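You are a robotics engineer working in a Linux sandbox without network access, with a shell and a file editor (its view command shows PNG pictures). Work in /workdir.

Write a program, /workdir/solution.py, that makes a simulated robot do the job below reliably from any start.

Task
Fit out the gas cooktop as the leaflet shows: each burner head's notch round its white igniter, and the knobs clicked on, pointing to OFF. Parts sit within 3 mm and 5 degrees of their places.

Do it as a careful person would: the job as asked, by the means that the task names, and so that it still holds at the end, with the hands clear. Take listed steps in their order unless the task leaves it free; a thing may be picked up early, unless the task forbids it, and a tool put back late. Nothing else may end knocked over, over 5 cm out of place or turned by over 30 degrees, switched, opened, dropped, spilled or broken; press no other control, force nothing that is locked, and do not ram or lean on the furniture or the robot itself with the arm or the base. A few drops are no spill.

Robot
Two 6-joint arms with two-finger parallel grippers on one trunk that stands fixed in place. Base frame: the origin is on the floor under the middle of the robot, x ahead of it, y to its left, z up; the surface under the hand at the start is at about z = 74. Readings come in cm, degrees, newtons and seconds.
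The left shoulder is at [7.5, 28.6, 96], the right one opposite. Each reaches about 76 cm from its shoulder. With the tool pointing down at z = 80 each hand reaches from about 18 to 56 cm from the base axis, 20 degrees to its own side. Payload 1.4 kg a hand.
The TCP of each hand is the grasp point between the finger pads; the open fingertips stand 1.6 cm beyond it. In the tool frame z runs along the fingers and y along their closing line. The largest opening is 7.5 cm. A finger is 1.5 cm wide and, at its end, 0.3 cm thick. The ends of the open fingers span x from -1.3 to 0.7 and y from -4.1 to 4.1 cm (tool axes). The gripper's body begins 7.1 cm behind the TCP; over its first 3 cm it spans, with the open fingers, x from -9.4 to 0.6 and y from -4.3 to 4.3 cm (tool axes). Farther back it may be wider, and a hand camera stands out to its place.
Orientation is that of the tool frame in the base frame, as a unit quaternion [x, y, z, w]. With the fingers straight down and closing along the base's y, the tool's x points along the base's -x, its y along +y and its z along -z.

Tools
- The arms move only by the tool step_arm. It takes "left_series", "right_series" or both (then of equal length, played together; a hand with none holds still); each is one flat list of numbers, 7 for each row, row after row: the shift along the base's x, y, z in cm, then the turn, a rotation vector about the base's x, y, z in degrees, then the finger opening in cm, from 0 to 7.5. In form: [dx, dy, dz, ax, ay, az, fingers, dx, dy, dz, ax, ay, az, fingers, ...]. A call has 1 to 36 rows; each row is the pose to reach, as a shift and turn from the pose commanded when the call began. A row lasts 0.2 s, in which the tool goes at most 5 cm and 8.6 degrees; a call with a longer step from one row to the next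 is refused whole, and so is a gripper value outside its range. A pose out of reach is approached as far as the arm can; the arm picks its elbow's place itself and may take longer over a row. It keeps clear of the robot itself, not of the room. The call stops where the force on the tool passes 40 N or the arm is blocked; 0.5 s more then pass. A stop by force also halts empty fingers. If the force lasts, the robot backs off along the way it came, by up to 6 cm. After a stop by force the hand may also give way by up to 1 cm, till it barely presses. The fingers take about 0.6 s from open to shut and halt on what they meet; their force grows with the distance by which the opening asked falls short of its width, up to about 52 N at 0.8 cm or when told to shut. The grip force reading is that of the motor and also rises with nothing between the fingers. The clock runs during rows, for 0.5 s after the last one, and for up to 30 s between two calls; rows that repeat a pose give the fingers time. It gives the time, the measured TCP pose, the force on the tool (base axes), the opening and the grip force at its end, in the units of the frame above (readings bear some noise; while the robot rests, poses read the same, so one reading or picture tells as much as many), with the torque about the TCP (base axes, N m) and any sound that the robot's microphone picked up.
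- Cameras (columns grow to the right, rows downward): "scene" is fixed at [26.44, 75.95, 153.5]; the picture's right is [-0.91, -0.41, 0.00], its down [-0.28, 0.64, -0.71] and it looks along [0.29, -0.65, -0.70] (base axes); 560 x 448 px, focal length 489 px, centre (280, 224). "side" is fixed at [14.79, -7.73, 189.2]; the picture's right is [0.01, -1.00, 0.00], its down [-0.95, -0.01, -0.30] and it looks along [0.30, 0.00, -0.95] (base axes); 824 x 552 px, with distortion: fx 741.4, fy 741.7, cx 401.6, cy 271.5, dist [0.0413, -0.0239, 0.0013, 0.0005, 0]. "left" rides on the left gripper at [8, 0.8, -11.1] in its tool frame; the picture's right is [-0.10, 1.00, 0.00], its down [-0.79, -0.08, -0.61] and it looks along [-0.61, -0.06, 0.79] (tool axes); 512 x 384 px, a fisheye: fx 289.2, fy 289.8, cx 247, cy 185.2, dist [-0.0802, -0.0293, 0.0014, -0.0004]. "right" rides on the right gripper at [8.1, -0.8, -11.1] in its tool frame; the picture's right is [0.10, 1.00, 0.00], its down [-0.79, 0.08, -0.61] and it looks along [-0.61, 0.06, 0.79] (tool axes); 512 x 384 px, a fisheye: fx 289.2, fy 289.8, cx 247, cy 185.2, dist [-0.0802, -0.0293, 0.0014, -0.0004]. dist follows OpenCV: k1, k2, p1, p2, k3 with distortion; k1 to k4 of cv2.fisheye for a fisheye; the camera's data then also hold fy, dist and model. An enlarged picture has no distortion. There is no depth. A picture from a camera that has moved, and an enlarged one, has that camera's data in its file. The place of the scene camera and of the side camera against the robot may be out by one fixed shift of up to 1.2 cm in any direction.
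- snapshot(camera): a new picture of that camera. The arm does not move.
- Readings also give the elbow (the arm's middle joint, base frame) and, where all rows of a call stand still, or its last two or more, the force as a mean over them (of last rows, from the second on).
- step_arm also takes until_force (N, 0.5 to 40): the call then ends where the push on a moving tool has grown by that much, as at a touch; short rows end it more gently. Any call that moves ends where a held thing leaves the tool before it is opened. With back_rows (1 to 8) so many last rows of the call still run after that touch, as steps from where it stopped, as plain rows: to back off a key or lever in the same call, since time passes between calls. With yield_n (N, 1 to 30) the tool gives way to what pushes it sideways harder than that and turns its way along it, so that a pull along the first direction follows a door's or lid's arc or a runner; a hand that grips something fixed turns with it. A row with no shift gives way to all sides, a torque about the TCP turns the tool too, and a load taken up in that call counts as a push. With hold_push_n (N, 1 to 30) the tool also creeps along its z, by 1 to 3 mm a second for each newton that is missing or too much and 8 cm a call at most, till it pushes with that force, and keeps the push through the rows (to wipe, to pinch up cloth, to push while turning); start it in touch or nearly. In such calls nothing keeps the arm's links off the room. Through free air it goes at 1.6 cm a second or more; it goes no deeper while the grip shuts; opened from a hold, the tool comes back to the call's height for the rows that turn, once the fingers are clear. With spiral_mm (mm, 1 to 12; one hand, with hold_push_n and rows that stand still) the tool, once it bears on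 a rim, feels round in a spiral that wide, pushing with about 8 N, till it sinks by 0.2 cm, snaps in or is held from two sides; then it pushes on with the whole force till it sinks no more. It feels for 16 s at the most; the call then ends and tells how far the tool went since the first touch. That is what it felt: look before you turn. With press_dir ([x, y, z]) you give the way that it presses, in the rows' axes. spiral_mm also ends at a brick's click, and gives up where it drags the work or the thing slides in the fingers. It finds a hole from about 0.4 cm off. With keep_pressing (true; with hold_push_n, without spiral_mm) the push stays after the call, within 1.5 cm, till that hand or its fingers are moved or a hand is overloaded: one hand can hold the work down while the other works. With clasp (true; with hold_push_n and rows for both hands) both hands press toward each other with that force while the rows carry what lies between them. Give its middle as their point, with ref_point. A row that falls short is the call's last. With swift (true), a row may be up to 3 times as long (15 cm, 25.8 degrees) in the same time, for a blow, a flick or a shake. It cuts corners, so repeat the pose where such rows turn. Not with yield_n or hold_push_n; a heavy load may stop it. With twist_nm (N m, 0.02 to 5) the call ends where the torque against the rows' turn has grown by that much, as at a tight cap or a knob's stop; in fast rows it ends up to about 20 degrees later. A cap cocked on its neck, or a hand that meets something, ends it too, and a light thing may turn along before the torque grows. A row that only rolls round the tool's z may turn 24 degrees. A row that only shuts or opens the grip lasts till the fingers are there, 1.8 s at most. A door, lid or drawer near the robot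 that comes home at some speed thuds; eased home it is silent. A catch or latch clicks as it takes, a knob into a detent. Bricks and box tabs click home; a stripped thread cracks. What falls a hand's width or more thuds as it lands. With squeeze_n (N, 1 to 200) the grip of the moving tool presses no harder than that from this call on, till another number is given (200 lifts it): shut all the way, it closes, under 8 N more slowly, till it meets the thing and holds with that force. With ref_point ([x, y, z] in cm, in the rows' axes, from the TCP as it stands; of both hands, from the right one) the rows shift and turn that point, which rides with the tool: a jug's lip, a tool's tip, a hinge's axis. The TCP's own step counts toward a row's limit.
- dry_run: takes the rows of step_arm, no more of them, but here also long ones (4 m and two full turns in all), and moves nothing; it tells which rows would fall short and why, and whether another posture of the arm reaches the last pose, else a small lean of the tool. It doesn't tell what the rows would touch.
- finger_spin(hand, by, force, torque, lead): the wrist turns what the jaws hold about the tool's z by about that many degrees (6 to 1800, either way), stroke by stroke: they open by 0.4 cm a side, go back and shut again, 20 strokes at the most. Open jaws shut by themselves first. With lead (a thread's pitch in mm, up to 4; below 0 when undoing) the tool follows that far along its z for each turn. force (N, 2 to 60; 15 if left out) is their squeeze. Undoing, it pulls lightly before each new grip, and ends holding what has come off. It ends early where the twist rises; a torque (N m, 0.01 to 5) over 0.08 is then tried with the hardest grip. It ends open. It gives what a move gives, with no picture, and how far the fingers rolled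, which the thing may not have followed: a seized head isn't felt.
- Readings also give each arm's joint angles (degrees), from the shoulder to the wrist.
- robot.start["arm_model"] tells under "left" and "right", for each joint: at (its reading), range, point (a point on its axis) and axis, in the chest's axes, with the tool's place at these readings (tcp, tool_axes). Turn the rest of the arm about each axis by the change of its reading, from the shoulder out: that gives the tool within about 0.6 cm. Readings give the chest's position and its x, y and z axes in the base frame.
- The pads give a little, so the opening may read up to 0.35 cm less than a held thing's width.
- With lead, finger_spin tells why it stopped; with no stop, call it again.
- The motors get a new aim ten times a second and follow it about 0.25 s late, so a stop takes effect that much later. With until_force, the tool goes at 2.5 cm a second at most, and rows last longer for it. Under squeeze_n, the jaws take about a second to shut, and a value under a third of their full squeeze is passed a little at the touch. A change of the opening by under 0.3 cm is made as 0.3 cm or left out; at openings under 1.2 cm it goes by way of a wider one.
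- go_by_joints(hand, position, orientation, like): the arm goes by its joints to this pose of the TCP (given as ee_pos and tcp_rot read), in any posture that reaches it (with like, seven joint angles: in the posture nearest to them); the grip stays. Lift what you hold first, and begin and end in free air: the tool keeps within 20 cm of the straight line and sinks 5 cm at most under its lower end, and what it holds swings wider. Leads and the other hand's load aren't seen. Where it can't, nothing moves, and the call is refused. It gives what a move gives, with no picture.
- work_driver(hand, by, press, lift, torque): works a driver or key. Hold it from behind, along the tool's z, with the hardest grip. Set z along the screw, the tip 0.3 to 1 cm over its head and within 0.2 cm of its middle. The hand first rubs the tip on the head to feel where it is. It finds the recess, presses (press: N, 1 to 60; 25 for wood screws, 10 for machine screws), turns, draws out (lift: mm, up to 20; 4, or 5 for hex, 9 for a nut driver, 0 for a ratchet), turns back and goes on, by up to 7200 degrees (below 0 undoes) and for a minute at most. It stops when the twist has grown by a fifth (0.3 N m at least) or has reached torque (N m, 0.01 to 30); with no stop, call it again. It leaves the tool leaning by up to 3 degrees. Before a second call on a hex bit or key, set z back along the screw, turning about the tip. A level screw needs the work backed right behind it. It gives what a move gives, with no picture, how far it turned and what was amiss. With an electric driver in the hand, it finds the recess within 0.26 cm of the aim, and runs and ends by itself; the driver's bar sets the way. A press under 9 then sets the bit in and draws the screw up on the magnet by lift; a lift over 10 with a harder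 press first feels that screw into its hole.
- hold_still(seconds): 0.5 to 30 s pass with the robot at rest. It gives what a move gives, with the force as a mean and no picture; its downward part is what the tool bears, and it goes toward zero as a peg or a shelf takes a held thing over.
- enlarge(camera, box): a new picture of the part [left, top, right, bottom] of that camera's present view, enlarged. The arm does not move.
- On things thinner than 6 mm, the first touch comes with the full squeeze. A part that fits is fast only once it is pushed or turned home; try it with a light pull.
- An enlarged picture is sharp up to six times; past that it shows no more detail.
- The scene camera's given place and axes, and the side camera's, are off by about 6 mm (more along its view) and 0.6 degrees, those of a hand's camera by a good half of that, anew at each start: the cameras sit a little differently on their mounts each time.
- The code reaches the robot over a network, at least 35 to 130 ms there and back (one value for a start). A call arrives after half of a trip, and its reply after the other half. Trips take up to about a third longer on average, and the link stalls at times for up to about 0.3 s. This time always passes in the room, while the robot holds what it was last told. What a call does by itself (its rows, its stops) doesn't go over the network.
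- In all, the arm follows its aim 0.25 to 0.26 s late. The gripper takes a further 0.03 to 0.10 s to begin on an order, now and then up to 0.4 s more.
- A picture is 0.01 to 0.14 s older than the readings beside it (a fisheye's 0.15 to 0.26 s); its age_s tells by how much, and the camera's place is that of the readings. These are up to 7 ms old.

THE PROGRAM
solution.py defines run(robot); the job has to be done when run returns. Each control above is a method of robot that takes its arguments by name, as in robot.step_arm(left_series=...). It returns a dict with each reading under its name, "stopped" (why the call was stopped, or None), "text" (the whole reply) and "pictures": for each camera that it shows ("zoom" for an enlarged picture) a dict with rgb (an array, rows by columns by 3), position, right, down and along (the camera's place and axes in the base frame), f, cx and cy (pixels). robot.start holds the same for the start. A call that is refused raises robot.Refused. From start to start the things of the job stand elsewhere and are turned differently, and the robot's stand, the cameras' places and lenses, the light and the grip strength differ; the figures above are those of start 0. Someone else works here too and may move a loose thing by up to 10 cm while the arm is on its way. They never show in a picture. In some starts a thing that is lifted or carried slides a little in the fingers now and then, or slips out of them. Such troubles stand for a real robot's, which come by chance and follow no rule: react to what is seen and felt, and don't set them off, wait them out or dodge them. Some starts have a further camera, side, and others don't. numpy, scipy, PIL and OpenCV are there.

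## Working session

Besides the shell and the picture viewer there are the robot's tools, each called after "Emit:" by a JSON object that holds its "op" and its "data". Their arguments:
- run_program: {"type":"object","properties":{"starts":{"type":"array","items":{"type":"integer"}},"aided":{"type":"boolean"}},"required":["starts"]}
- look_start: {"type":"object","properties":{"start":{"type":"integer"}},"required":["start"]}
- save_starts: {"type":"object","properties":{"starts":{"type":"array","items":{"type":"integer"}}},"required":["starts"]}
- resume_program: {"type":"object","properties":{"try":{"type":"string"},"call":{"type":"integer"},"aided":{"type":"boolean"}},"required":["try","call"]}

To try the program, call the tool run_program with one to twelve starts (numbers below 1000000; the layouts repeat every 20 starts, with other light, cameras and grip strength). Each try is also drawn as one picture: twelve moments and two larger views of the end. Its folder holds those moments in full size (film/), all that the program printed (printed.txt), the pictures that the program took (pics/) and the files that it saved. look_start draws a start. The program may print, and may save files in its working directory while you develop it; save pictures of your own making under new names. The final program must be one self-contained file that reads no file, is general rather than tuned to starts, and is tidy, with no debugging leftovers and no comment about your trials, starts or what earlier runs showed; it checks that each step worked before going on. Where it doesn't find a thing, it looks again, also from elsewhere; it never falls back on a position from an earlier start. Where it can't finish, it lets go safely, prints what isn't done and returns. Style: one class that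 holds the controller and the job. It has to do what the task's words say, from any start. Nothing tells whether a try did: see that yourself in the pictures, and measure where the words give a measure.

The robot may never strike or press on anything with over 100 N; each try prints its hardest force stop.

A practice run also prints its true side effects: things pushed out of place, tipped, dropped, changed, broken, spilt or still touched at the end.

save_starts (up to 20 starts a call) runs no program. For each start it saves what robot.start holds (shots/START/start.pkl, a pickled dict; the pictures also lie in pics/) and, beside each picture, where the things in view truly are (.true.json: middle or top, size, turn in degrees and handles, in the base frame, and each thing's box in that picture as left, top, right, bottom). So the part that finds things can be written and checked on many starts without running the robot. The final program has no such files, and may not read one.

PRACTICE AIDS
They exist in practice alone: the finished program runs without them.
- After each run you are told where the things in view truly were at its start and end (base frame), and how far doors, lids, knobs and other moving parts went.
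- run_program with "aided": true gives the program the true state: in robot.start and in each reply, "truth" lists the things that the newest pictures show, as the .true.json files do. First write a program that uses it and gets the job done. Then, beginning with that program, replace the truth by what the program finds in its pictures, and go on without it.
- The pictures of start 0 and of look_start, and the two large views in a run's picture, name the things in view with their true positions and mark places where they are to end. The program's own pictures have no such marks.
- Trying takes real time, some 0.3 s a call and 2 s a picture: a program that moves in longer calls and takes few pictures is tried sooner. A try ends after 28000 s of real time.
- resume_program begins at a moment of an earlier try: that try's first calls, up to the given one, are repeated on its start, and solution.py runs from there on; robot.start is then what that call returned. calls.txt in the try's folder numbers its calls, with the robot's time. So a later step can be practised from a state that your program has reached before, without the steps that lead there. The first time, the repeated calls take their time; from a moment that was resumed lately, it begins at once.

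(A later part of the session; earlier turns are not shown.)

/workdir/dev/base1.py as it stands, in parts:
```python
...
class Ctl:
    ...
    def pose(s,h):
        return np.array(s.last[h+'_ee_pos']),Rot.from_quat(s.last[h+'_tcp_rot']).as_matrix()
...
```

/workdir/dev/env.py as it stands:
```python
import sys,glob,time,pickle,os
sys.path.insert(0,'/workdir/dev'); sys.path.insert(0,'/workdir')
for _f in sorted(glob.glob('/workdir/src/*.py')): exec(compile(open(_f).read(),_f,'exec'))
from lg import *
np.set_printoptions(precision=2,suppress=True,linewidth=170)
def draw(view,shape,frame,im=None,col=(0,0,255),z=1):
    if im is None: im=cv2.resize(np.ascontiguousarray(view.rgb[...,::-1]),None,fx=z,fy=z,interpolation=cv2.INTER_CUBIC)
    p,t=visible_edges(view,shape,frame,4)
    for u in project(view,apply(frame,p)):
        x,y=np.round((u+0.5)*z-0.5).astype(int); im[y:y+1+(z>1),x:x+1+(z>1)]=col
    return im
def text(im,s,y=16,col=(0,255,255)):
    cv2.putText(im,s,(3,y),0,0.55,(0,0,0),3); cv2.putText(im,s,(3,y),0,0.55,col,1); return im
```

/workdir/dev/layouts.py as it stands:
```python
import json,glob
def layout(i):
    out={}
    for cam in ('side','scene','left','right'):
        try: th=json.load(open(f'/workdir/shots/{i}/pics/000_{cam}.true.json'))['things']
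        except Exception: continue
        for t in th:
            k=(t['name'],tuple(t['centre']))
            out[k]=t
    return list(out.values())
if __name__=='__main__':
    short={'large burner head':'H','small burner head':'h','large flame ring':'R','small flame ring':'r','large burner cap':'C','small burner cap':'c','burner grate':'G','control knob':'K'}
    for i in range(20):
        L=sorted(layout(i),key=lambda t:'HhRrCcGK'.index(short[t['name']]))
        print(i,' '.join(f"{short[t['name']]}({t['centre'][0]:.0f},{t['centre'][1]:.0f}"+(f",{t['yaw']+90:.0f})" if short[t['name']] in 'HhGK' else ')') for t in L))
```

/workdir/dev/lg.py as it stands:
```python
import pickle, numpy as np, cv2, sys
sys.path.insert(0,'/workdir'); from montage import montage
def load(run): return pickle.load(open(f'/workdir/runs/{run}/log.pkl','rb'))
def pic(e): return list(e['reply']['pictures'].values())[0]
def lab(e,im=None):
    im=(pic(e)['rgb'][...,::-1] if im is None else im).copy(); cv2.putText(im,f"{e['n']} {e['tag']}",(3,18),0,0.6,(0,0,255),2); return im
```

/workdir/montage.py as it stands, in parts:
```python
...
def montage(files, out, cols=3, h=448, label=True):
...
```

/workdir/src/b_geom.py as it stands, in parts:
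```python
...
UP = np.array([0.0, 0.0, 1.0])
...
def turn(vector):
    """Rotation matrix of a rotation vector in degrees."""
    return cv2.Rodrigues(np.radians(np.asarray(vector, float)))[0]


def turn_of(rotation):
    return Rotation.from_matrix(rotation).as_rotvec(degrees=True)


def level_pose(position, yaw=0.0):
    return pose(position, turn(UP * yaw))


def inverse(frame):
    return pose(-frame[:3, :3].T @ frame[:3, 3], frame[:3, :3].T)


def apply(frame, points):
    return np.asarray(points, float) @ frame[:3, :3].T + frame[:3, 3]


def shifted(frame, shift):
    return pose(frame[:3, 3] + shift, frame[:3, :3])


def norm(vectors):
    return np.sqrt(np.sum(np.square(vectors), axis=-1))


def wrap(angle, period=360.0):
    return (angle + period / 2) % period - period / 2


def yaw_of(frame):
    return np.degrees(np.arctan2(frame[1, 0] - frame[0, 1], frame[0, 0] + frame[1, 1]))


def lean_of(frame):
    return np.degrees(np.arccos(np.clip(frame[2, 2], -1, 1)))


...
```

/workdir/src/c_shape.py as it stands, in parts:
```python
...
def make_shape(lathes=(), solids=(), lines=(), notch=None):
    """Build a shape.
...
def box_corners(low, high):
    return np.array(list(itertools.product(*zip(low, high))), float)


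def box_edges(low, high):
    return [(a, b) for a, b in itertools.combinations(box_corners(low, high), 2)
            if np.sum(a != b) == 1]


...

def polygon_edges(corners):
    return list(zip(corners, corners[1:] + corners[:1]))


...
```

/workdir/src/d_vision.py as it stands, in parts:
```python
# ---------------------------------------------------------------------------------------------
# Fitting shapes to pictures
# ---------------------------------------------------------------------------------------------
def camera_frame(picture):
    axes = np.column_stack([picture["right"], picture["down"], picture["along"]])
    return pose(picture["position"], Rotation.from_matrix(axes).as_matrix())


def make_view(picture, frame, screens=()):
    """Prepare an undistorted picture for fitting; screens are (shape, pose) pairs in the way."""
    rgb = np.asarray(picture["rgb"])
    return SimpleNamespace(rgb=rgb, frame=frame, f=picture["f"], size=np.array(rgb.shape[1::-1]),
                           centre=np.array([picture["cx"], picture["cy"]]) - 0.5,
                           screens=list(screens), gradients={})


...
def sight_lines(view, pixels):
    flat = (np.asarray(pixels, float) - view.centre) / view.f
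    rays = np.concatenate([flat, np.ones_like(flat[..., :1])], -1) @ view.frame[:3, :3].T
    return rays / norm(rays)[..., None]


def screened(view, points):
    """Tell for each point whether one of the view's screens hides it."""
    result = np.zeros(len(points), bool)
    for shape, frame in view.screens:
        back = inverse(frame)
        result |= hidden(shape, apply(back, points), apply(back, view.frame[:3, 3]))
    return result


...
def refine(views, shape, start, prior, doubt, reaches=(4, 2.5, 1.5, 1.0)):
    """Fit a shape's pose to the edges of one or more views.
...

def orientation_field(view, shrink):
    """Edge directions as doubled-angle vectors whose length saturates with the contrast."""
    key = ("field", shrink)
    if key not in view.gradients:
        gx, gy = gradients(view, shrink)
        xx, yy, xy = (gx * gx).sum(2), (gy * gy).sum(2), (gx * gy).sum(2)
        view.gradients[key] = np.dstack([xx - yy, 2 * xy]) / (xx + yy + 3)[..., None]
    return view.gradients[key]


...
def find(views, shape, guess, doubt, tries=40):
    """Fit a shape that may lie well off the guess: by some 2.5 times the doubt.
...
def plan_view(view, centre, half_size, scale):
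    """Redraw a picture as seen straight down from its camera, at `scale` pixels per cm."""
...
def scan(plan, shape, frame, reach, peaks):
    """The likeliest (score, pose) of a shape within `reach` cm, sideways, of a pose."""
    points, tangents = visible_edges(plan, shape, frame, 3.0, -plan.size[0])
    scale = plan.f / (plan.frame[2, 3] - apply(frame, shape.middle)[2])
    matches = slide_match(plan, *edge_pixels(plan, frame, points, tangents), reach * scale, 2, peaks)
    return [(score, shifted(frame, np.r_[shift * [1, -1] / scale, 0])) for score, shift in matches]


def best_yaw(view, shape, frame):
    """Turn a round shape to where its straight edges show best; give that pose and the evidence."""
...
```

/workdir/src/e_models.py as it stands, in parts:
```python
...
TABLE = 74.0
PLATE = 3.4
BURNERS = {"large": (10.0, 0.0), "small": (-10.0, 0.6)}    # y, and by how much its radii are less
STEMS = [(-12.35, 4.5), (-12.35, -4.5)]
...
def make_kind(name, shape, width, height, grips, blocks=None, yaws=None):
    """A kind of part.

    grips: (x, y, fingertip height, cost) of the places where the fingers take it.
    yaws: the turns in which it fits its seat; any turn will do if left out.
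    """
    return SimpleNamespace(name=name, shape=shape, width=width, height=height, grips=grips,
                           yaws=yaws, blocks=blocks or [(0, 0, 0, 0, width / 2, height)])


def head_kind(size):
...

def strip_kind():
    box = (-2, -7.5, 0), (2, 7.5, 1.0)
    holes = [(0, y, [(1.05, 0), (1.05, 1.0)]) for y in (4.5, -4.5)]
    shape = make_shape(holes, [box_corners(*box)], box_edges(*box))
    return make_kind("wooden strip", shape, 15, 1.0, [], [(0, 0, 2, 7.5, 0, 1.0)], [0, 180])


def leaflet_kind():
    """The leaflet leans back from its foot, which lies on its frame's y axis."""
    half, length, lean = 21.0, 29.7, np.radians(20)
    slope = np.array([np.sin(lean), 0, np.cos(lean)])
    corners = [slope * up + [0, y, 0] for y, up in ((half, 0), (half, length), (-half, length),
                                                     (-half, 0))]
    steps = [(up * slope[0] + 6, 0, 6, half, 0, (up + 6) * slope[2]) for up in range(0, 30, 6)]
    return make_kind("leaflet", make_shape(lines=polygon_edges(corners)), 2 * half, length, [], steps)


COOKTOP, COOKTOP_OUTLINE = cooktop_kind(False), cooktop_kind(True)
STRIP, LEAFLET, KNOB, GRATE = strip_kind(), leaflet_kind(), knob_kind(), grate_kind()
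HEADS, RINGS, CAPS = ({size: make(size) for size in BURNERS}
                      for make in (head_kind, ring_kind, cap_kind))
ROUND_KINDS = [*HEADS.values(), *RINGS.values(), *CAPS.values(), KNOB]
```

View /workdir/tmp/m.png

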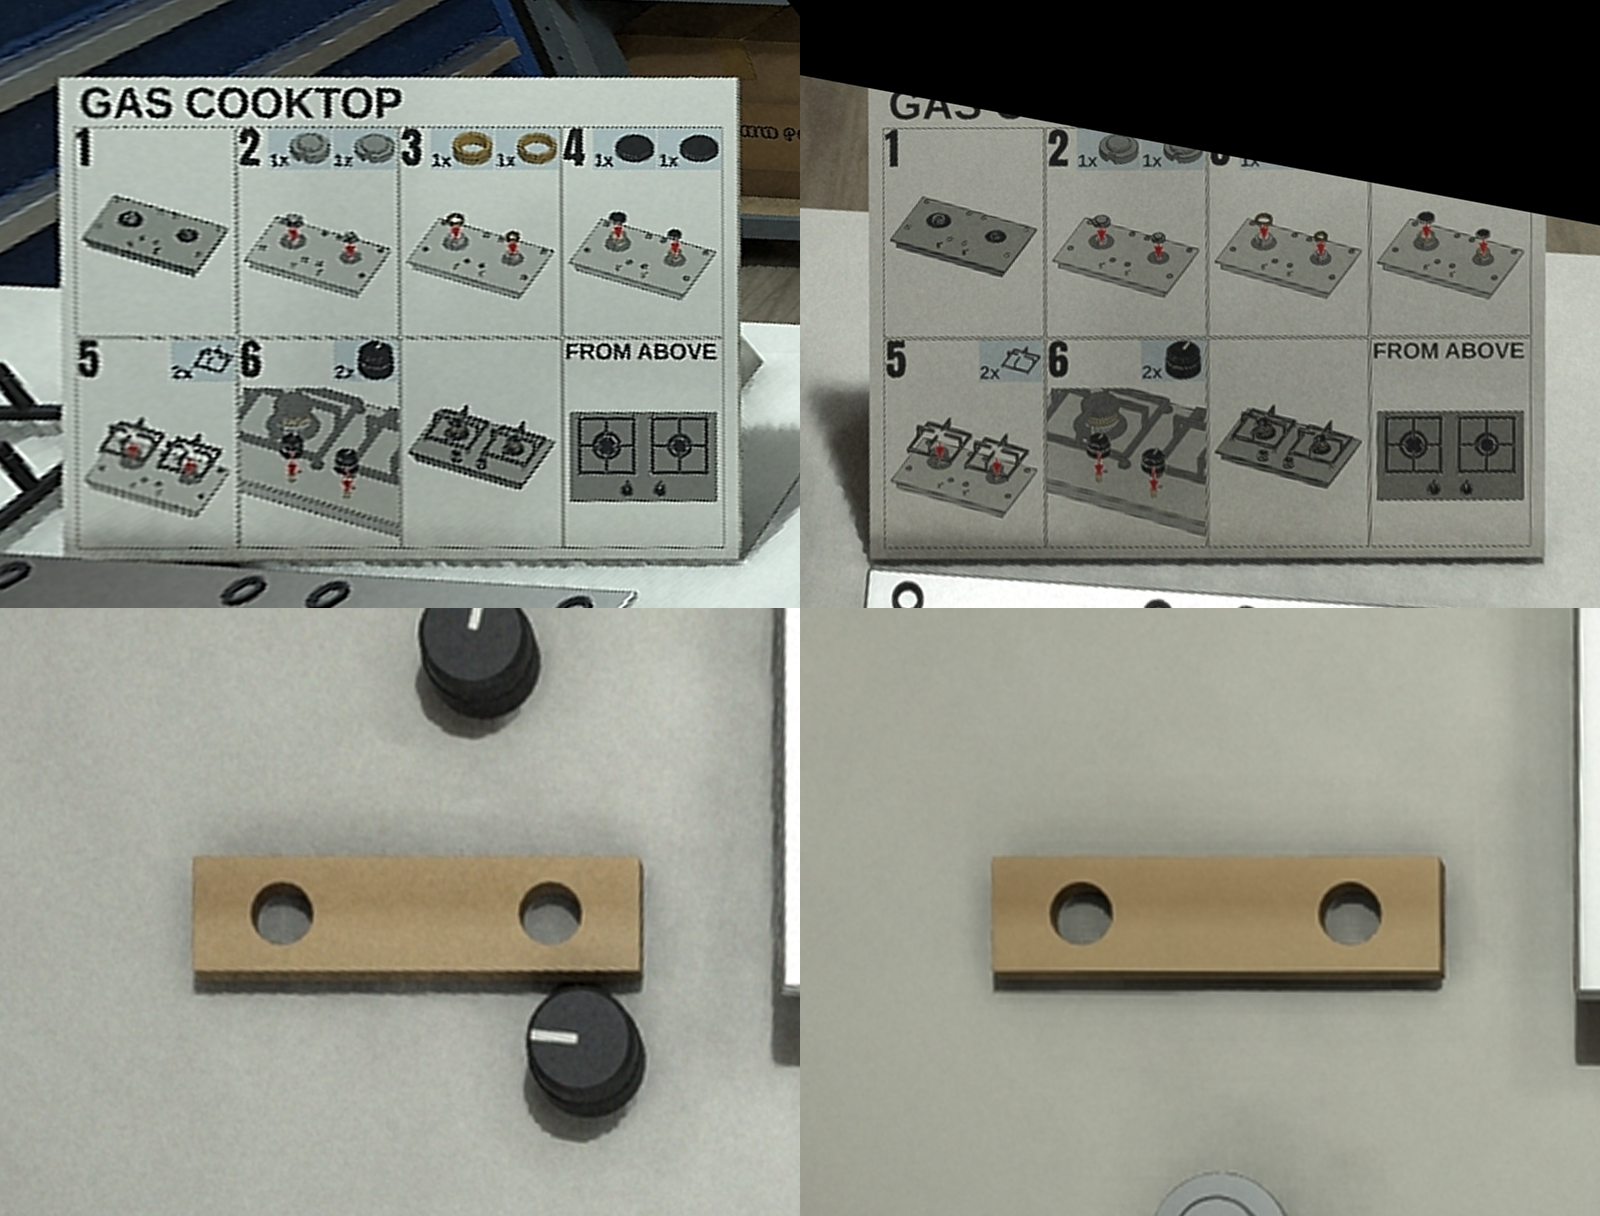

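```bash
cd /workdir && python3 - <<'E'
s=open('src/e_models.py').read()
a=s.index('def strip_kind'); b=s.index('COOKTOP, COOKTOP_OUTLINE')
s=s[:a]+'''def strip_kind():
    box = (-1.8, -7, 0), (1.8, 7, 1.1)
    holes = [((0.98 * np.cos(a), y + 0.98 * np.sin(a), 1.1) for a in np.radians(range(0, 360, 30)))
             for y in (4.2, -4.2)]
    lines = box_edges(*box) + [edge for hole in holes for edge in polygon_edges(list(hole))]
    return make_kind("wooden strip", make_shape(solids=[box_corners(*box)], lines=lines), 14, 1.1,
                     [], [(0, 0, 1.8, 7, 0, 1.1)], [0, 180])


def leaflet_kind():
    """The leaflet with the borders of its panels; it leans back from its frame's y axis."""
    slope = turn([0, 30, 0])
    lines = polygon_edges([(0, 21.2, 0), (0, 21.2, 30), (0, -21.2, 30), (0, -21.2, 0)])
    lines += [((0, y, 0.8), (0, y, 27)) for y in np.linspace(-20.25, 20.25, 5)]
    lines += [((0, -20.25, z), (0, 20.25, z)) for z in (0.8, 13.9, 27)]
    steps = [(up * slope[0, 2] + 6, 0, 6, 21.2, 0, (up + 3) * slope[2, 2]) for up in range(0, 30, 3)]
    return make_kind("leaflet", make_shape(lines=np.array(lines) @ slope.T), 42.4, 26, [], steps)


'''+s[b:]
s=s.replace('''    holes = [((0.98 * np.cos(a), y + 0.98 * np.sin(a), 1.1) for a in np.radians(range(0, 360, 30)))
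             for y in (4.2, -4.2)]
    lines = box_edges(*box) + [edge for hole in holes for edge in polygon_edges(list(hole))]
''','''    lines = box_edges(*box)
    for y in (4.2, -4.2):
        lines += polygon_edges([turn(UP * angle) @ [0.98, 0, 1.1] + [0, y, 0]
                                for angle in range(0, 360, 30)])
''')
s=s.replace('''    return SimpleNamespace(name=name, shape=shape, width=width, height=height, grips=grips,
                           yaws=yaws, blocks=blocks or [(0, 0, 0, 0, width / 2, height)])
''','''    return SimpleNamespace(name=name, shape=shape, width=width, height=height, grips=grips,
                           yaws=yaws, is_round=blocks is None,
                           blocks=np.array(blocks or [(0, 0, 0, 0, width / 2, height)], float))
''')
open('src/e_models.py','w').write(s)
E
cat > src/f_kin.py <<'E'


# ---------------------------------------------------------------------------------------------
# The arms: reach, bulk and grasps
# ---------------------------------------------------------------------------------------------

SIDES = {"left": 1, "right": -1}
WIDEST = 7.5
HEADINGS = np.arange(0, 360, 10)
TILTS = np.arange(0, 61, 5)
# Sections of a finger: tool z, its back's x, and its inner and outer face beyond half the opening.
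FINGER = np.array([(1.6, -0.79, -0.02, 0.29), (-1.0, -2.88, 0.07, 0.76), (-3.5, -5.24, 0.25, 1.8),
                   (-7.1, -8.6, 0.4, 3.0)])
FINGER_FRONT = 0.62
PALM = (-9.4, -4.8, -20), (1.2, 4.8, -7.1)
HAND_CAMERA = (6.5, -2.2, -14), (9.6, 2.2, -10.9)
CHASSIS = np.array([(3, 0, 10.5, 40, 0, 90, 0)], float)


def shoulder(hand):
    return np.array([6.0, 30.0 * SIDES[hand], 96.0])


def tool_pose(position, heading, tilt):
    """The fingers close level and lean from straight down by `tilt`, toward `heading`."""
    return pose(position, turn(UP * heading) @ turn([0, 180 - tilt, 0]))


def joint_room(hand, frames):
    """The least distance of any joint from its limit, in degrees; a cm of reach counts as 5."""
    upper, fore, link = 26.4, 25.224, 7.4
    axes = frames[..., :3, :3]
    wrist = frames[..., :3, 3] - axes @ [4.4, 0, 16.63] - shoulder(hand)
    radius = norm(wrist[..., :2])
    outward = wrist * [1, 1, 0] / radius[..., None]
    along = axes[..., 2]
    side = np.arcsin(np.clip(np.cross(outward, along)[..., 2], -1, 1))
    pitch = np.arctan2(-along[..., 2], np.sum(along * outward, -1))
    out, up = radius - 2 - link * np.cos(pitch), wrist[..., 2] + link * np.sin(pitch)
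    span = np.hypot(out, up)
    bend = np.arccos(np.clip((span ** 2 - upper ** 2 - fore ** 2) / (2 * upper * fore), -1, 1))
    lean = np.arctan2(out, up) - np.arctan2(fore * np.sin(bend), upper + fore * np.cos(bend))
    unrolled = -np.sin(pitch)[..., None] * outward - np.cos(pitch)[..., None] * UP
    roll = np.arctan2(np.sum(np.cross(unrolled, axes[..., 0]) * along, -1),
                      np.sum(unrolled * axes[..., 0], -1))
    side, pitch, bend, lean, roll = np.degrees([side, pitch, bend, lean, roll])
    return np.min([5 * (upper + fore - span), 3 * (radius - 10), 161 - bend, 103 - abs(lean - 15),
                   88 - abs(pitch - lean - bend + 76.24), 88 - abs(side), 118 - abs(roll)], axis=0)


def finger_points(opening):
    """Points all over both fingers, in the tool's frame."""
    points = []
    for z in (1.6, 0.8, 0, -1, -2.2, -3.5, -5.2, -7.1):
        back, inner, outer = (np.interp(-z, -FINGER[:, 0], column) for column in FINGER.T[1:])
        points += [(x, side * (opening / 2 + y), z) for side in (1, -1) for y in (inner, outer)
                   for x in np.linspace(back, FINGER_FRONT, int(2 - back / 1.7))]
    return np.array(points)


def bulk_points():
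    """Points on the gripper's body and camera, in the tool's frame."""
    (back, right, _), (front, left, z) = PALM
    face = itertools.product(np.linspace(back, front, 4), np.linspace(right, left, 4), [z])
    return np.vstack([list(face), box_corners(*PALM), box_corners(*HAND_CAMERA)])


def gripper_shape(opening):
    """The gripper as its own camera sees it: the fingers' edges, and what hides the work."""
    lines, solids = [], [box_corners(*PALM)]
    for side in (1, -1):
        def corner(x, y, z):
            return x, side * (opening / 2 + y), z
        back = [corner(x, inner, z) for z, x, inner, _ in FINGER]
        crest = [corner(FINGER_FRONT, outer, z) for z, _, _, outer in FINGER]
        tip, heel = corner(FINGER_FRONT, -0.04, 1.6), corner(FINGER_FRONT, 0.2, -3)
        outline = [*back[2::-1], tip, *crest[:2], corner(FINGER_FRONT, 1.58, -3)]
        lines += [*zip(outline, outline[1:]), (tip, heel)]
        flank = [corner(x, inner + 0.3, z) for z, x, inner, _ in FINGER]
        front = [corner(FINGER_FRONT, inner, z) for z, _, inner, _ in FINGER]
        solids += [np.array([part[i:i + 2] for part in (back, crest, flank, front)]).reshape(-1, 3)
                   for i in range(3)]
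    return make_shape(lines=lines), make_shape(solids=solids)


def outline_points(kind):
    """Points on the underside of a part, in its own frame."""
    if kind.is_round:
        return np.array([turn(UP * angle)[0] * kind.width / 2 for angle in range(0, 360, 30)])
    edge = np.linspace(*kind.shape.corners[[0, -1], 0], 9)
    return np.array([(x, y, 0) for x in edge for y in edge])


def blocks_of(thing):
    """A thing's obstacle blocks in the base frame, each with its yaw as a last column."""
    blocks = np.c_[thing.kind.blocks, np.full(len(thing.kind.blocks), yaw_of(thing.pose))]
    if lean_of(thing.pose) > 8:
        corners = apply(thing.pose, thing.kind.shape.corners)
        radius = np.ptp(corners[:, :2], axis=0).max() / 2
        return np.array([[*corners.mean(0)[:2], 0, 0, radius, corners[:, 2].max(), 0]])
    blocks[:, :2] = apply(thing.pose, blocks[:, :3] * [1, 1, 0])[:, :2]
    blocks[:, 5] += thing.pose[2, 3]
    return blocks


def gaps(points, blocks):
    """How far each point is beside and above each block."""
    x, y, half_x, half_y, radius, top, yaw = blocks.T
    dx, dy = points[..., :1] - x, points[..., 1:2] - y
    cos, sin = np.cos(np.radians(yaw)), np.sin(np.radians(yaw))
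    beside = np.hypot(np.maximum(abs(dx * cos + dy * sin) - half_x, 0),
                      np.maximum(abs(dy * cos - dx * sin) - half_y, 0)) - radius
    return np.maximum(beside, 0), points[..., 2:] - top


def spread_over(frames, points):
    """The points as carried by each of several frames."""
    return points @ np.swapaxes(frames[..., :3, :3], -1, -2) + frames[..., None, :3, 3]


def clearance(frames, opening, blocks):
    """The room that the gripper has in each pose.

    The fingertips' height is set by sight, so a little room under them is worth a lot.
    """
    room = []
    for points, worth, loss in ((finger_points(opening), 5, 0), (bulk_points(), 1, 0.5)):
        beside, above = gaps(spread_over(frames, points), blocks)
        room.append(np.hypot(beside, worth * np.maximum(above, 0)).min((-1, -2)) - loss)
    return np.minimum(*room)


def opening_for(kind):
    return float(np.clip(kind.width + 1.7, 2.8, WIDEST))


def grasps_of(kind):
    """Tool poses in the part's frame by grip, heading and tilt, and what speaks against each."""
    frames = np.zeros((len(kind.grips), len(HEADINGS), len(TILTS), 4, 4))
    costs = np.zeros(frames.shape[:3])
    headings = np.array([level_pose((0, 0, 0), heading) for heading in HEADINGS])
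    for (i, (x, y, height, cost)), (j, tilt) in itertools.product(enumerate(kind.grips),
                                                                   enumerate(TILTS)):
        tool = tool_pose((0, 0, 0), 0, tilt)
        pad, lowest = apply(tool, [(np.interp(tilt, [0, 30], [-0.08, 0.42]), 0, 1.6),
                                   (FINGER_FRONT, 0, 1.6)])
        frames[i, :, j] = headings @ shifted(tool, [x - pad[0], y, height - lowest[2]])
        costs[i, :, j] = cost + ((tilt - 15) / 25) ** 2
    if not kind.is_round:
        costs[:, HEADINGS % 90 != 0] = np.inf
    return frames, costs


def costs_by_turn(source, target):
    """The cheapest carry between two tables of grasp costs, for each turn of the part."""
    return np.array([np.min(source + np.roll(target, -step, axis=-2))
                     for step in range(len(HEADINGS))])


def line_between(start, goal, step=3.0, angle=6.0):
    """Poses that lead straight from one pose to another; the first is left out."""
    shift, rotation = goal[:3, 3] - start[:3, 3], turn_of(goal[:3, :3] @ start[:3, :3].T)
    count = int(max(norm(shift) / step, norm(rotation) / angle)) + 1
    return [pose(start[:3, 3] + shift * share, turn(rotation * share) @ start[:3, :3])
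            for share in np.arange(1, count + 1) / count]


def arc_between(hand, start, goal):
    """Poses that swing round the arm's base from one pose to another; the first is left out."""
    base, ends, rests = shoulder(hand) * [1, 1, 0], [], []
    for frame in (start, goal):
        x, y, z = frame[:3, 3] - base
        bearing = np.degrees(np.arctan2(y, x))
        heading = bearing + wrap(np.degrees(np.arctan2(-frame[0, 1], frame[1, 1])) - bearing)
        ends.append(np.array([np.hypot(x, y), z, bearing, heading]))
        rests.append(turn(-UP * heading) @ frame[:3, :3])
    change, nod = ends[1] - ends[0], turn_of(rests[1] @ rests[0].T)
    length = norm([*change[:2], np.radians(change[2]) * max(ends[0][0], ends[1][0])])
    count = int(max(length / 3, np.hypot(change[3], norm(nod)) / 6)) + 1
    frames = []
    for share in np.arange(1, count + 1) / count:
        radius, z, bearing, heading = ends[0] + change * share
        frames.append(pose(base + turn(UP * bearing) @ [radius, 0, z],
                           turn(UP * heading) @ turn(nod * share) @ rests[0]))
    return frames


def lens_pixels(lens, local):
    """Where points, given in a camera's frame, show in its own (distorted) picture."""
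    off_axis = np.arctan2(norm(local[:, :2]), local[:, 2])
    k1, k2 = lens.get("dist", (0, 0))[:2]
    radius = np.minimum(off_axis, 1.2)
    radius = radius if lens.get("model") == "fisheye" else np.tan(np.minimum(radius, 0.9))
    radius = radius * (1 + k1 * radius ** 2 + k2 * radius ** 4) * lens["f"]
    return local[:, :2] * (radius / (norm(local[:, :2]) + 1e-9))[:, None] + [lens["cx"], lens["cy"]]
E
cat > dev/t3.py <<'E'
exec(open('/workdir/dev/env.py').read())
def toolpose(e,h): return pose(e['state'][h+'_ee_pos'],Rotation.from_quat(e['state'][h+'_tcp_rot']).as_matrix())
ims=[]
for run in ('005_start0','005_start21','005_start42','005_start63'):
    st,log=load(run)
    for e in log:
        if e['tag']=='finger':
            h=e['cam']; p=pic(e); v=make_view(p,inverse(toolpose(e,h))@camera_frame(p)); g=e['state'][h+'_gripper_width']
            edges,scr=gripper_shape(g); t=time.time()
            f=find([v],edges,np.eye(4),[.35,.35,.35,.3,.3,.3],30)
            print(run,h,g,round(f.score,2),apply(f.pose,[0,0,1.6])-[0,0,1.6],turn_of(f.pose[:3,:3]),f.error[:3],round(time.time()-t,2))
            if len(ims)<3:
                im=draw(v,edges,f.pose)
                G=np.dstack(np.meshgrid(np.arange(0,512,6),np.arange(0,512,6))).reshape(-1,2)
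                v.screens=[(scr,f.pose)]
                for u in G[screened(v,v.frame[:3,3]+40*sight_lines(v,G))]: im[u[1],u[0]]=(0,255,0)
                ims.append(im)
st,log=load('006_start9')
for e in [e for e in log if e['tag'] in('full','mid')][:3]:
    h=e['cam']; p=pic(e); v=make_view(p,inverse(toolpose(e,h))@camera_frame(p)); edges,scr=gripper_shape(7.5)
    im=draw(v,edges,np.eye(4)); v.screens=[(scr,np.eye(4))]
    for u in G[screened(v,v.frame[:3,3]+40*sight_lines(v,G))]: im[u[1]:u[1]+2,u[0]:u[0]+2]=(0,255,0)
    ims.append(im)
montage(ims[:5],'/workdir/tmp/m.png',3,512)
print(len(finger_points(5)),len(bulk_points()),st['arm_model']['left']['range'])
E
python3 dev/t3.py
```

```text
005_start0 left 7.49 0.81 [ 0.36  0.27 -0.43] [ 0.02 -0.03 -0.09] [0.01 0.01 0.01] 0.25
005_start0 left 4.5 0.82 [ 0.34  0.26 -0.42] [-0.   -0.12 -0.18] [0.01 0.   0.02] 0.23
005_start0 left 1.51 0.8 [ 0.35  0.26 -0.39] [ 0.05 -0.05 -0.17] [0.02 0.   0.05] 0.2
005_start0 right 7.49 0.82 [ 0.36 -0.31 -0.91] [ 0.15 -0.03  0.16] [0.01 0.01 0.01] 0.25
005_start0 right 4.5 0.84 [ 0.33 -0.3  -0.89] [ 0.1  -0.07  0.12] [0.01 0.   0.02] 0.22
005_start0 right 1.51 0.82 [ 0.29 -0.29 -0.8 ] [0.08 0.15 0.16] [0.02 0.   0.05] 0.2
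005_start21 left 7.49 0.81 [ 0.17  0.29 -0.53] [-0.06 -0.02 -0.11] [0.01 0.01 0.01] 0.25
005_start21 left 4.49 0.84 [ 0.19  0.29 -0.56] [-0.02 -0.1  -0.13] [0.01 0.   0.02] 0.23
005_start21 left 1.49 0.79 [ 0.22  0.28 -0.61] [ 0.01 -0.1  -0.05] [0.02 0.   0.05] 0.21
005_start21 right 7.49 0.83 [ 0.08 -0.03  0.17] [ 0.13 -0.17 -0.09] [0.01 0.01 0.01] 0.26
005_start21 right 4.49 0.82 [ 0.09 -0.01  0.11] [ 0.08 -0.33 -0.11] [0.01 0.   0.02] 0.23
005_start21 right 1.49 0.77 [ 0.15 -0.04 -0.01] [ 0.06 -0.26 -0.19] [0.03 0.   0.06] 0.2
005_start42 left 7.5 0.8 [ 0.59 -0.04 -0.69] [ 0.19 -0.14  0.15] [0.01 0.01 0.01] 0.25
005_start42 left 4.51 0.82 [ 0.58 -0.05 -0.67] [ 0.24 -0.18  0.2 ] [0.01 0.   0.02] 0.22
005_start42 left 1.51 0.75 [ 0.54 -0.06 -0.58] [ 0.14 -0.    0.25] [0.02 0.   0.05] 0.2
005_start42 right 7.5 0.83 [-0.1  -0.03  0.09] [ 0.07 -0.11  0.19] [0.01 0.01 0.01] 0.24
005_start42 right 4.51 0.82 [-0.14 -0.04  0.12] [ 0.05 -0.15  0.2 ] [0.01 0.   0.02] 0.22
005_start42 right 1.51 0.8 [-0.13 -0.04  0.12] [ 0.06 -0.07  0.2 ] [0.03 0.   0.06] 0.19
005_start63 left 7.5 0.82 [ 0.28  0.26 -0.73] [-0.05 -0.03  0.17] [0.01 0.01 0.01] 0.23
005_start63 left 4.5 0.82 [ 0.29  0.24 -0.74] [ 0.08 -0.13  0.18] [0.01 0.   0.02] 0.21
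005_start63 left 1.5 0.8 [ 0.29  0.24 -0.73] [0.07 0.03 0.22] [0.02 0.   0.05] 0.22
005_start63 right 7.5 0.73 [-0.   -0.08 -0.01] [-0.15  0.1   0.03] [0.01 0.01 0.02] 0.22
005_start63 right 4.5 0.8 [-0.   -0.1  -0.02] [-0.11  0.02  0.06] [0.01 0.   0.02] 0.2
005_start63 right 1.5 0.77 [ 0.03 -0.1  -0.06] [-0.1   0.03  0.04] [0.03 0.   0.06] 0.18
128 32 [[-148.0, 173.0], [-88.0, 118.0], [0.0, 0.0], [2.0, 175.0], [-88.0, 88.0], [2.0, 178.0], [-118.0, 118.0]]
```

View /workdir/tmp/m.png

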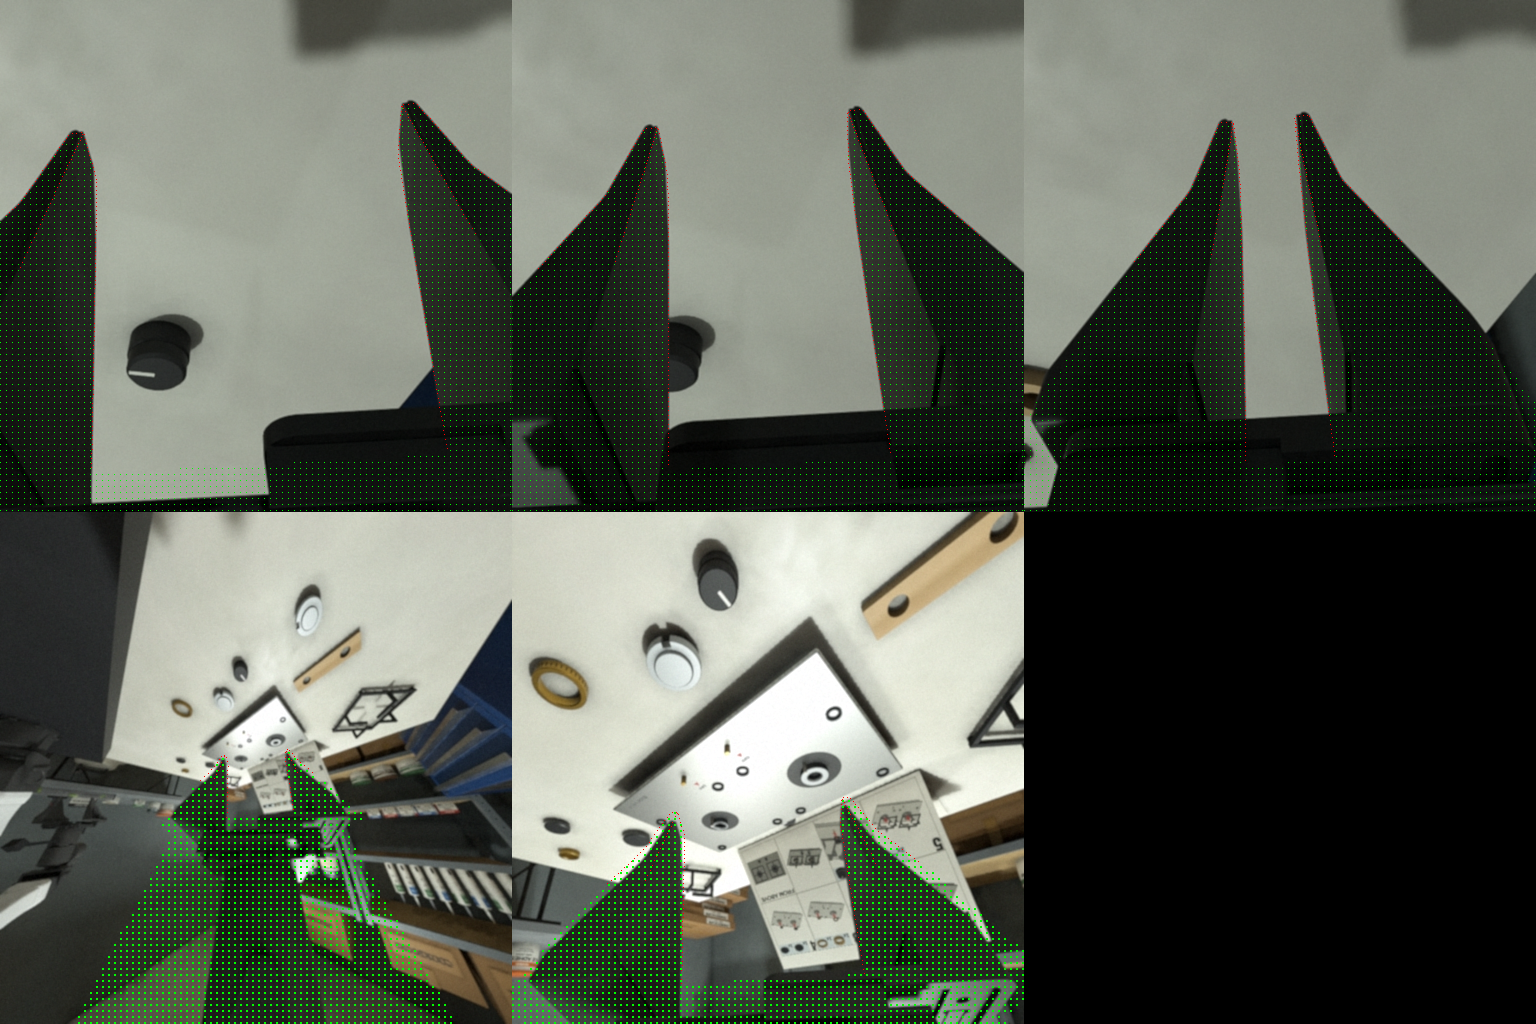

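```bash
cd /workdir && cat > src/g_job.py <<'E'


# ---------------------------------------------------------------------------------------------
# The robot and its job
# ---------------------------------------------------------------------------------------------

# Doubts: the errors to expect along (cm) and about (degrees) a shape's axes.
ROUGH = np.array([1.0, 1.0, 1.0, 3.0, 3.0, 3.0])
FINE = np.array([0.3, 0.3, 0.3, 1.5, 1.5, 1.5])
IN_GRIP = np.array([0.25, 0.25, 0.25, 5.0, 5.0, 3.0])
ON_TABLE = np.array([0.4, 0.4, 0.1, 1.0, 1.0, 2.0])

TILES = [(x, y, TABLE) for x in (32, 54, 76) for y in range(-55, 56, 22)]
FREE_SPOTS = [(x, y, TABLE) for x in range(28, 57, 4) for y in range(-42, 43, 6)]
TABLE_BLOCK = np.array([(0, 0, 200, 200, 0, TABLE, 0)], float)
TRAVEL_ROOM = 2.5


class CooktopJob:
    """Drives the two arms, one at a time, and fits out the cooktop.

    Steps raise RuntimeError when they find that they did not work; `fill` then recovers and
    plans afresh from what the cameras show.
    """

    def __init__(self, robot):
        self.robot = robot
        self.reading = robot.start
        self.lenses = robot.start["pictures"]
        self.room_cameras = [name for name in ("side", "scene") if name in self.lenses]
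        self.mounts = {hand: inverse(self.read_pose(hand)) @ camera_frame(self.lenses[hand])
                       for hand in SIDES}
        self.camera_fixes = {name: np.eye(4) for name in self.lenses}
        self.registered = set()
        self.arm_error = {hand: np.eye(4) for hand in SIDES}
        self.known_errors = {hand: [] for hand in SIDES}
        self.opening = {hand: WIDEST for hand in SIDES}
        self.parked = set()
        self.held = None

        self.cooktop, self.leaflet, self.strip = map(self.new_thing, (COOKTOP, LEAFLET, STRIP))
        self.seats = []
        for kinds, height, depth in ((HEADS, 0.1, 1.0), (RINGS, 2.1, 0.5), (CAPS, 2.8, 0.6),
                                     (dict.fromkeys(BURNERS, GRATE), 0.0, 0.36)):
            for size, (y, _) in BURNERS.items():
                below = self.seats[-2] if len(self.seats) >= 2 else None
                self.add_seat(kinds[size], f"the {size} burner", (0, y, height), depth, below)
        for size, (x, y) in zip(BURNERS, STEMS):
            self.add_seat(KNOB, f"the {size} burner's stem", (x, y, 0.1), 1.3, None)
        self.parts = [self.new_thing(seat.kind) for seat in self.seats]

    @staticmethod
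    def new_thing(kind):
        return SimpleNamespace(kind=kind, pose=None, seat=None, set_downs=0, failed_grasps=[])

    def add_seat(self, kind, place, position, depth, below):
        """A part engages with its seat over the last `depth` cm, and needs the seat `below` filled."""
        self.seats.append(SimpleNamespace(kind=kind, place=place, offset=pose(position),
                                          depth=depth, below=below))

    # ----- Moving ---------------------------------------------------------------------------

    def read_pose(self, hand):
        rotation = Rotation.from_quat(self.reading[hand + "_tcp_rot"]).as_matrix()
        return pose(self.reading[hand + "_ee_pos"], rotation)

    def tool(self, hand):
        """Where the tool truly is: its reading, corrected by what the camera last measured."""
        read, error = self.read_pose(hand), self.arm_error[hand]
        return pose(read[:3, 3] + error[:3, 3], error[:3, :3] @ read[:3, :3])

    @staticmethod
    def as_read(frames, error):
        """What an arm with this error reads when its tool is truly in the given poses."""
        result = np.array(frames)
        result[..., :3, 3] -= error[:3, 3]
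        result[..., :3, :3] = error[:3, :3].T @ result[..., :3, :3]
        return result

    def error_near(self, hand, frame):
        known = self.known_errors[hand] or [(frame, np.eye(4))]
        return min(known, key=lambda entry: pose_distance(entry[0], frame))[1]

    def correct_arm(self, hand, seen, actual):
        """Take note that the hand's camera saw at `seen` what actually is at `actual`."""
        tool, read = actual @ inverse(seen) @ self.tool(hand), self.read_pose(hand)
        error = pose(tool[:3, 3] - read[:3, 3], tool[:3, :3] @ read[:3, :3].T)
        others = [entry for entry in self.known_errors[hand] if pose_distance(entry[0], tool) > 10]
        self.arm_error[hand], self.known_errors[hand] = error, others + [(tool, error)]

    def play(self, hand, frames, **options):
        """Run through poses, given as the arm reads them, and come to rest on the last."""
        self.parked.discard(hand)
        origin = self.read_pose(hand)
        for first in range(0, len(frames), 24):
            batch = frames[first:first + 24]
            rows = [[*(frame[:3, 3] - origin[:3, 3]), *turn_of(frame[:3, :3] @ origin[:3, :3].T),
                     self.opening[hand]] for frame in batch + batch[-1:]]
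            self.reading = self.robot.step_arm(**{hand + "_series": np.ravel(rows).tolist()},
                                               **options)
            if self.reading["stopped"]:
                raise RuntimeError(f"the {hand} arm was stopped: {self.reading['stopped']}")
            origin = batch[-1]

    def go(self, hand, goal, tolerance=None, **options):
        """Move straight to a pose; with a tolerance, also work off what friction leaves undone."""
        target = self.as_read(goal, self.arm_error[hand])
        for _ in range(4):
            self.play(hand, line_between(self.read_pose(hand), target), **options)
            if tolerance is None or pose_distance(self.read_pose(hand), target) < tolerance:
                return

    def nudge(self, hand, shift, **options):
        self.go(hand, shifted(self.tool(hand), shift), **options)

    def set_opening(self, hand, opening):
        if opening != self.opening[hand]:
            self.opening[hand] = opening
            self.play(hand, [self.read_pose(hand)])

    def obstacles(self, leave_out=()):
        things = [self.cooktop, self.leaflet, self.strip, *self.parts]
        blocks = [blocks_of(thing) for thing in things
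                  if thing.pose is not None and all(thing is not other for other in leave_out)]
        return np.vstack([CHASSIS, *blocks, TABLE_BLOCK])

    def route(self, hand, goal, error):
        """The lowest short way to above a pose: a level swing, drawn in at its ends if need be.

        Gives the poses of the swing and the height above the goal at which the tool is still clear.
        """
        start, blocks = self.tool(hand), self.obstacles([self.held])
        body = np.vstack([finger_points(self.reading[hand + "_gripper_width"]), bulk_points()])
        if self.held:
            body = np.vstack([body, apply(inverse(self.held.grasp), outline_points(self.held.kind))])
        best = None
        for pulls in itertools.product((0, 9, 18), repeat=2):
            inward = [(shoulder(hand) - end[:3, 3]) * [1, 1, 0] for end in (start, goal)]
            stops = [start, *(shifted(end, way * pull / norm(way))
                              for end, way, pull in zip((start, goal), inward, pulls) if pull), goal]
            frames = np.array([start] + [frame for a, b in zip(stops, stops[1:])
                                         for frame in arc_between(hand, a, b)])
            beside, above = gaps(spread_over(frames, body), blocks)
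            lift = np.where(beside < 2.0, TRAVEL_ROOM - above, -np.inf).max((1, 2))
            floor = frames[:, 2, 3] + lift
            frames[:, 2, 3] = np.maximum(frames[:, 2, 3], floor.max())
            room = joint_room(hand, self.as_read(frames[1:], error)).min()
            cost = floor.max() + 0.3 * len(frames) + 3 * max(0, 2 - room)
            if best is None or cost < best[0]:
                best = cost, list(frames), max(lift[-1], 0)
        return best[1:]

    def travel(self, hand, goal):
        """Go to a pose, or to as low above it as is safe without looking."""
        error = self.error_near(hand, goal)
        frames, hover = self.route(hand, goal, error)
        if frames[0][2, 3] > self.tool(hand)[2, 3] + 0.2:
            self.go(hand, frames[0])
        errors = [self.arm_error[hand], error]
        self.play(hand, [blend(*(self.as_read(frame, each) for each in errors), index / (len(frames) - 1))
                         for index, frame in enumerate(frames)][1:])
        self.arm_error[hand] = error
        self.go(hand, shifted(goal, UP * hover))
        if pose_distance(self.tool(hand), shifted(goal, UP * hover)) > 2.5:
            raise RuntimeError(f"the {hand} arm does not get there")

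    def park(self, hand):
        if hand not in self.parked:
            side = SIDES[hand]
            self.travel(hand, tool_pose((14, 58 * side, 97), 70 * side, 0))
            self.parked.add(hand)

    def take_turn(self, hand):
        """Make room for one arm to work."""
        self.park("left" if hand == "right" else "right")

    # ----- Looking --------------------------------------------------------------------------

    def camera_correction(self, camera):
        """The motion that takes a camera's reported frame to its true one."""
        if camera in SIDES:
            return self.tool(camera) @ self.camera_fixes[camera] @ inverse(self.read_pose(camera))
        return self.camera_fixes[camera]

    def camera_pose(self, camera):
        reported = (self.read_pose(camera) @ self.mounts[camera] if camera in SIDES
                    else camera_frame(self.lenses[camera]))
        return self.camera_correction(camera) @ reported

    def pixels_of(self, camera, points):
        return lens_pixels(self.lenses[camera], apply(inverse(self.camera_pose(camera)), points))

    def in_view(self, camera, point):
        pixel = self.pixels_of(camera, [point])[0]
        return bool(np.all((pixel > 0) & (pixel < self.lenses[camera]["rgb"].shape[1::-1])))

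    def photograph(self, camera, points=None, subject=None):
        """An enlarged view of some points, or else of all that lies round a hand's fingers.

        Whatever may hide the subject is noted in the view.
        """
        lens = self.lenses[camera]
        size = np.array(lens["rgb"].shape[1::-1])
        if points is None:
            middle, half = np.array([lens["cx"], lens["cy"] - 30]), np.array([150, 150])
        else:
            pixels = np.clip(self.pixels_of(camera, points), 0, size)
            middle = (pixels.min(0) + pixels.max(0)) / 2
            half = np.ptp(pixels, axis=0) / 2
            half = np.minimum(np.maximum(half.max() if camera in SIDES else half, size / 12),
                              size.min() / 2 if camera in SIDES else size / 2)
        middle = np.clip(middle, half, size - half)
        box = np.r_[middle - half, middle + half].tolist()
        picture = self.robot.enlarge(camera=camera, box=box)["pictures"]["zoom"]
        frame = self.camera_correction(camera) @ camera_frame(picture)
        return make_view(picture, frame, self.screens(camera, subject))

    def screens(self, camera, subject):
        """The shapes that may come between a camera and its subject."""
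        screens = []
        if camera in SIDES:
            gripper = gripper_shape(self.reading[camera + "_gripper_width"])[1]
            screens.append((gripper, self.tool(camera)))
        if self.cooktop.pose is not None and subject is not self.cooktop:
            screens.append((COOKTOP_BODY, self.cooktop.pose))
        for part in self.parts:
            if part is self.held and part is not subject:
                screens.append((part.kind.shape, self.held_pose()))
            elif part is not subject and part.seat:
                screens.append((part.kind.shape, part.pose))
        return screens

    def held_pose(self):
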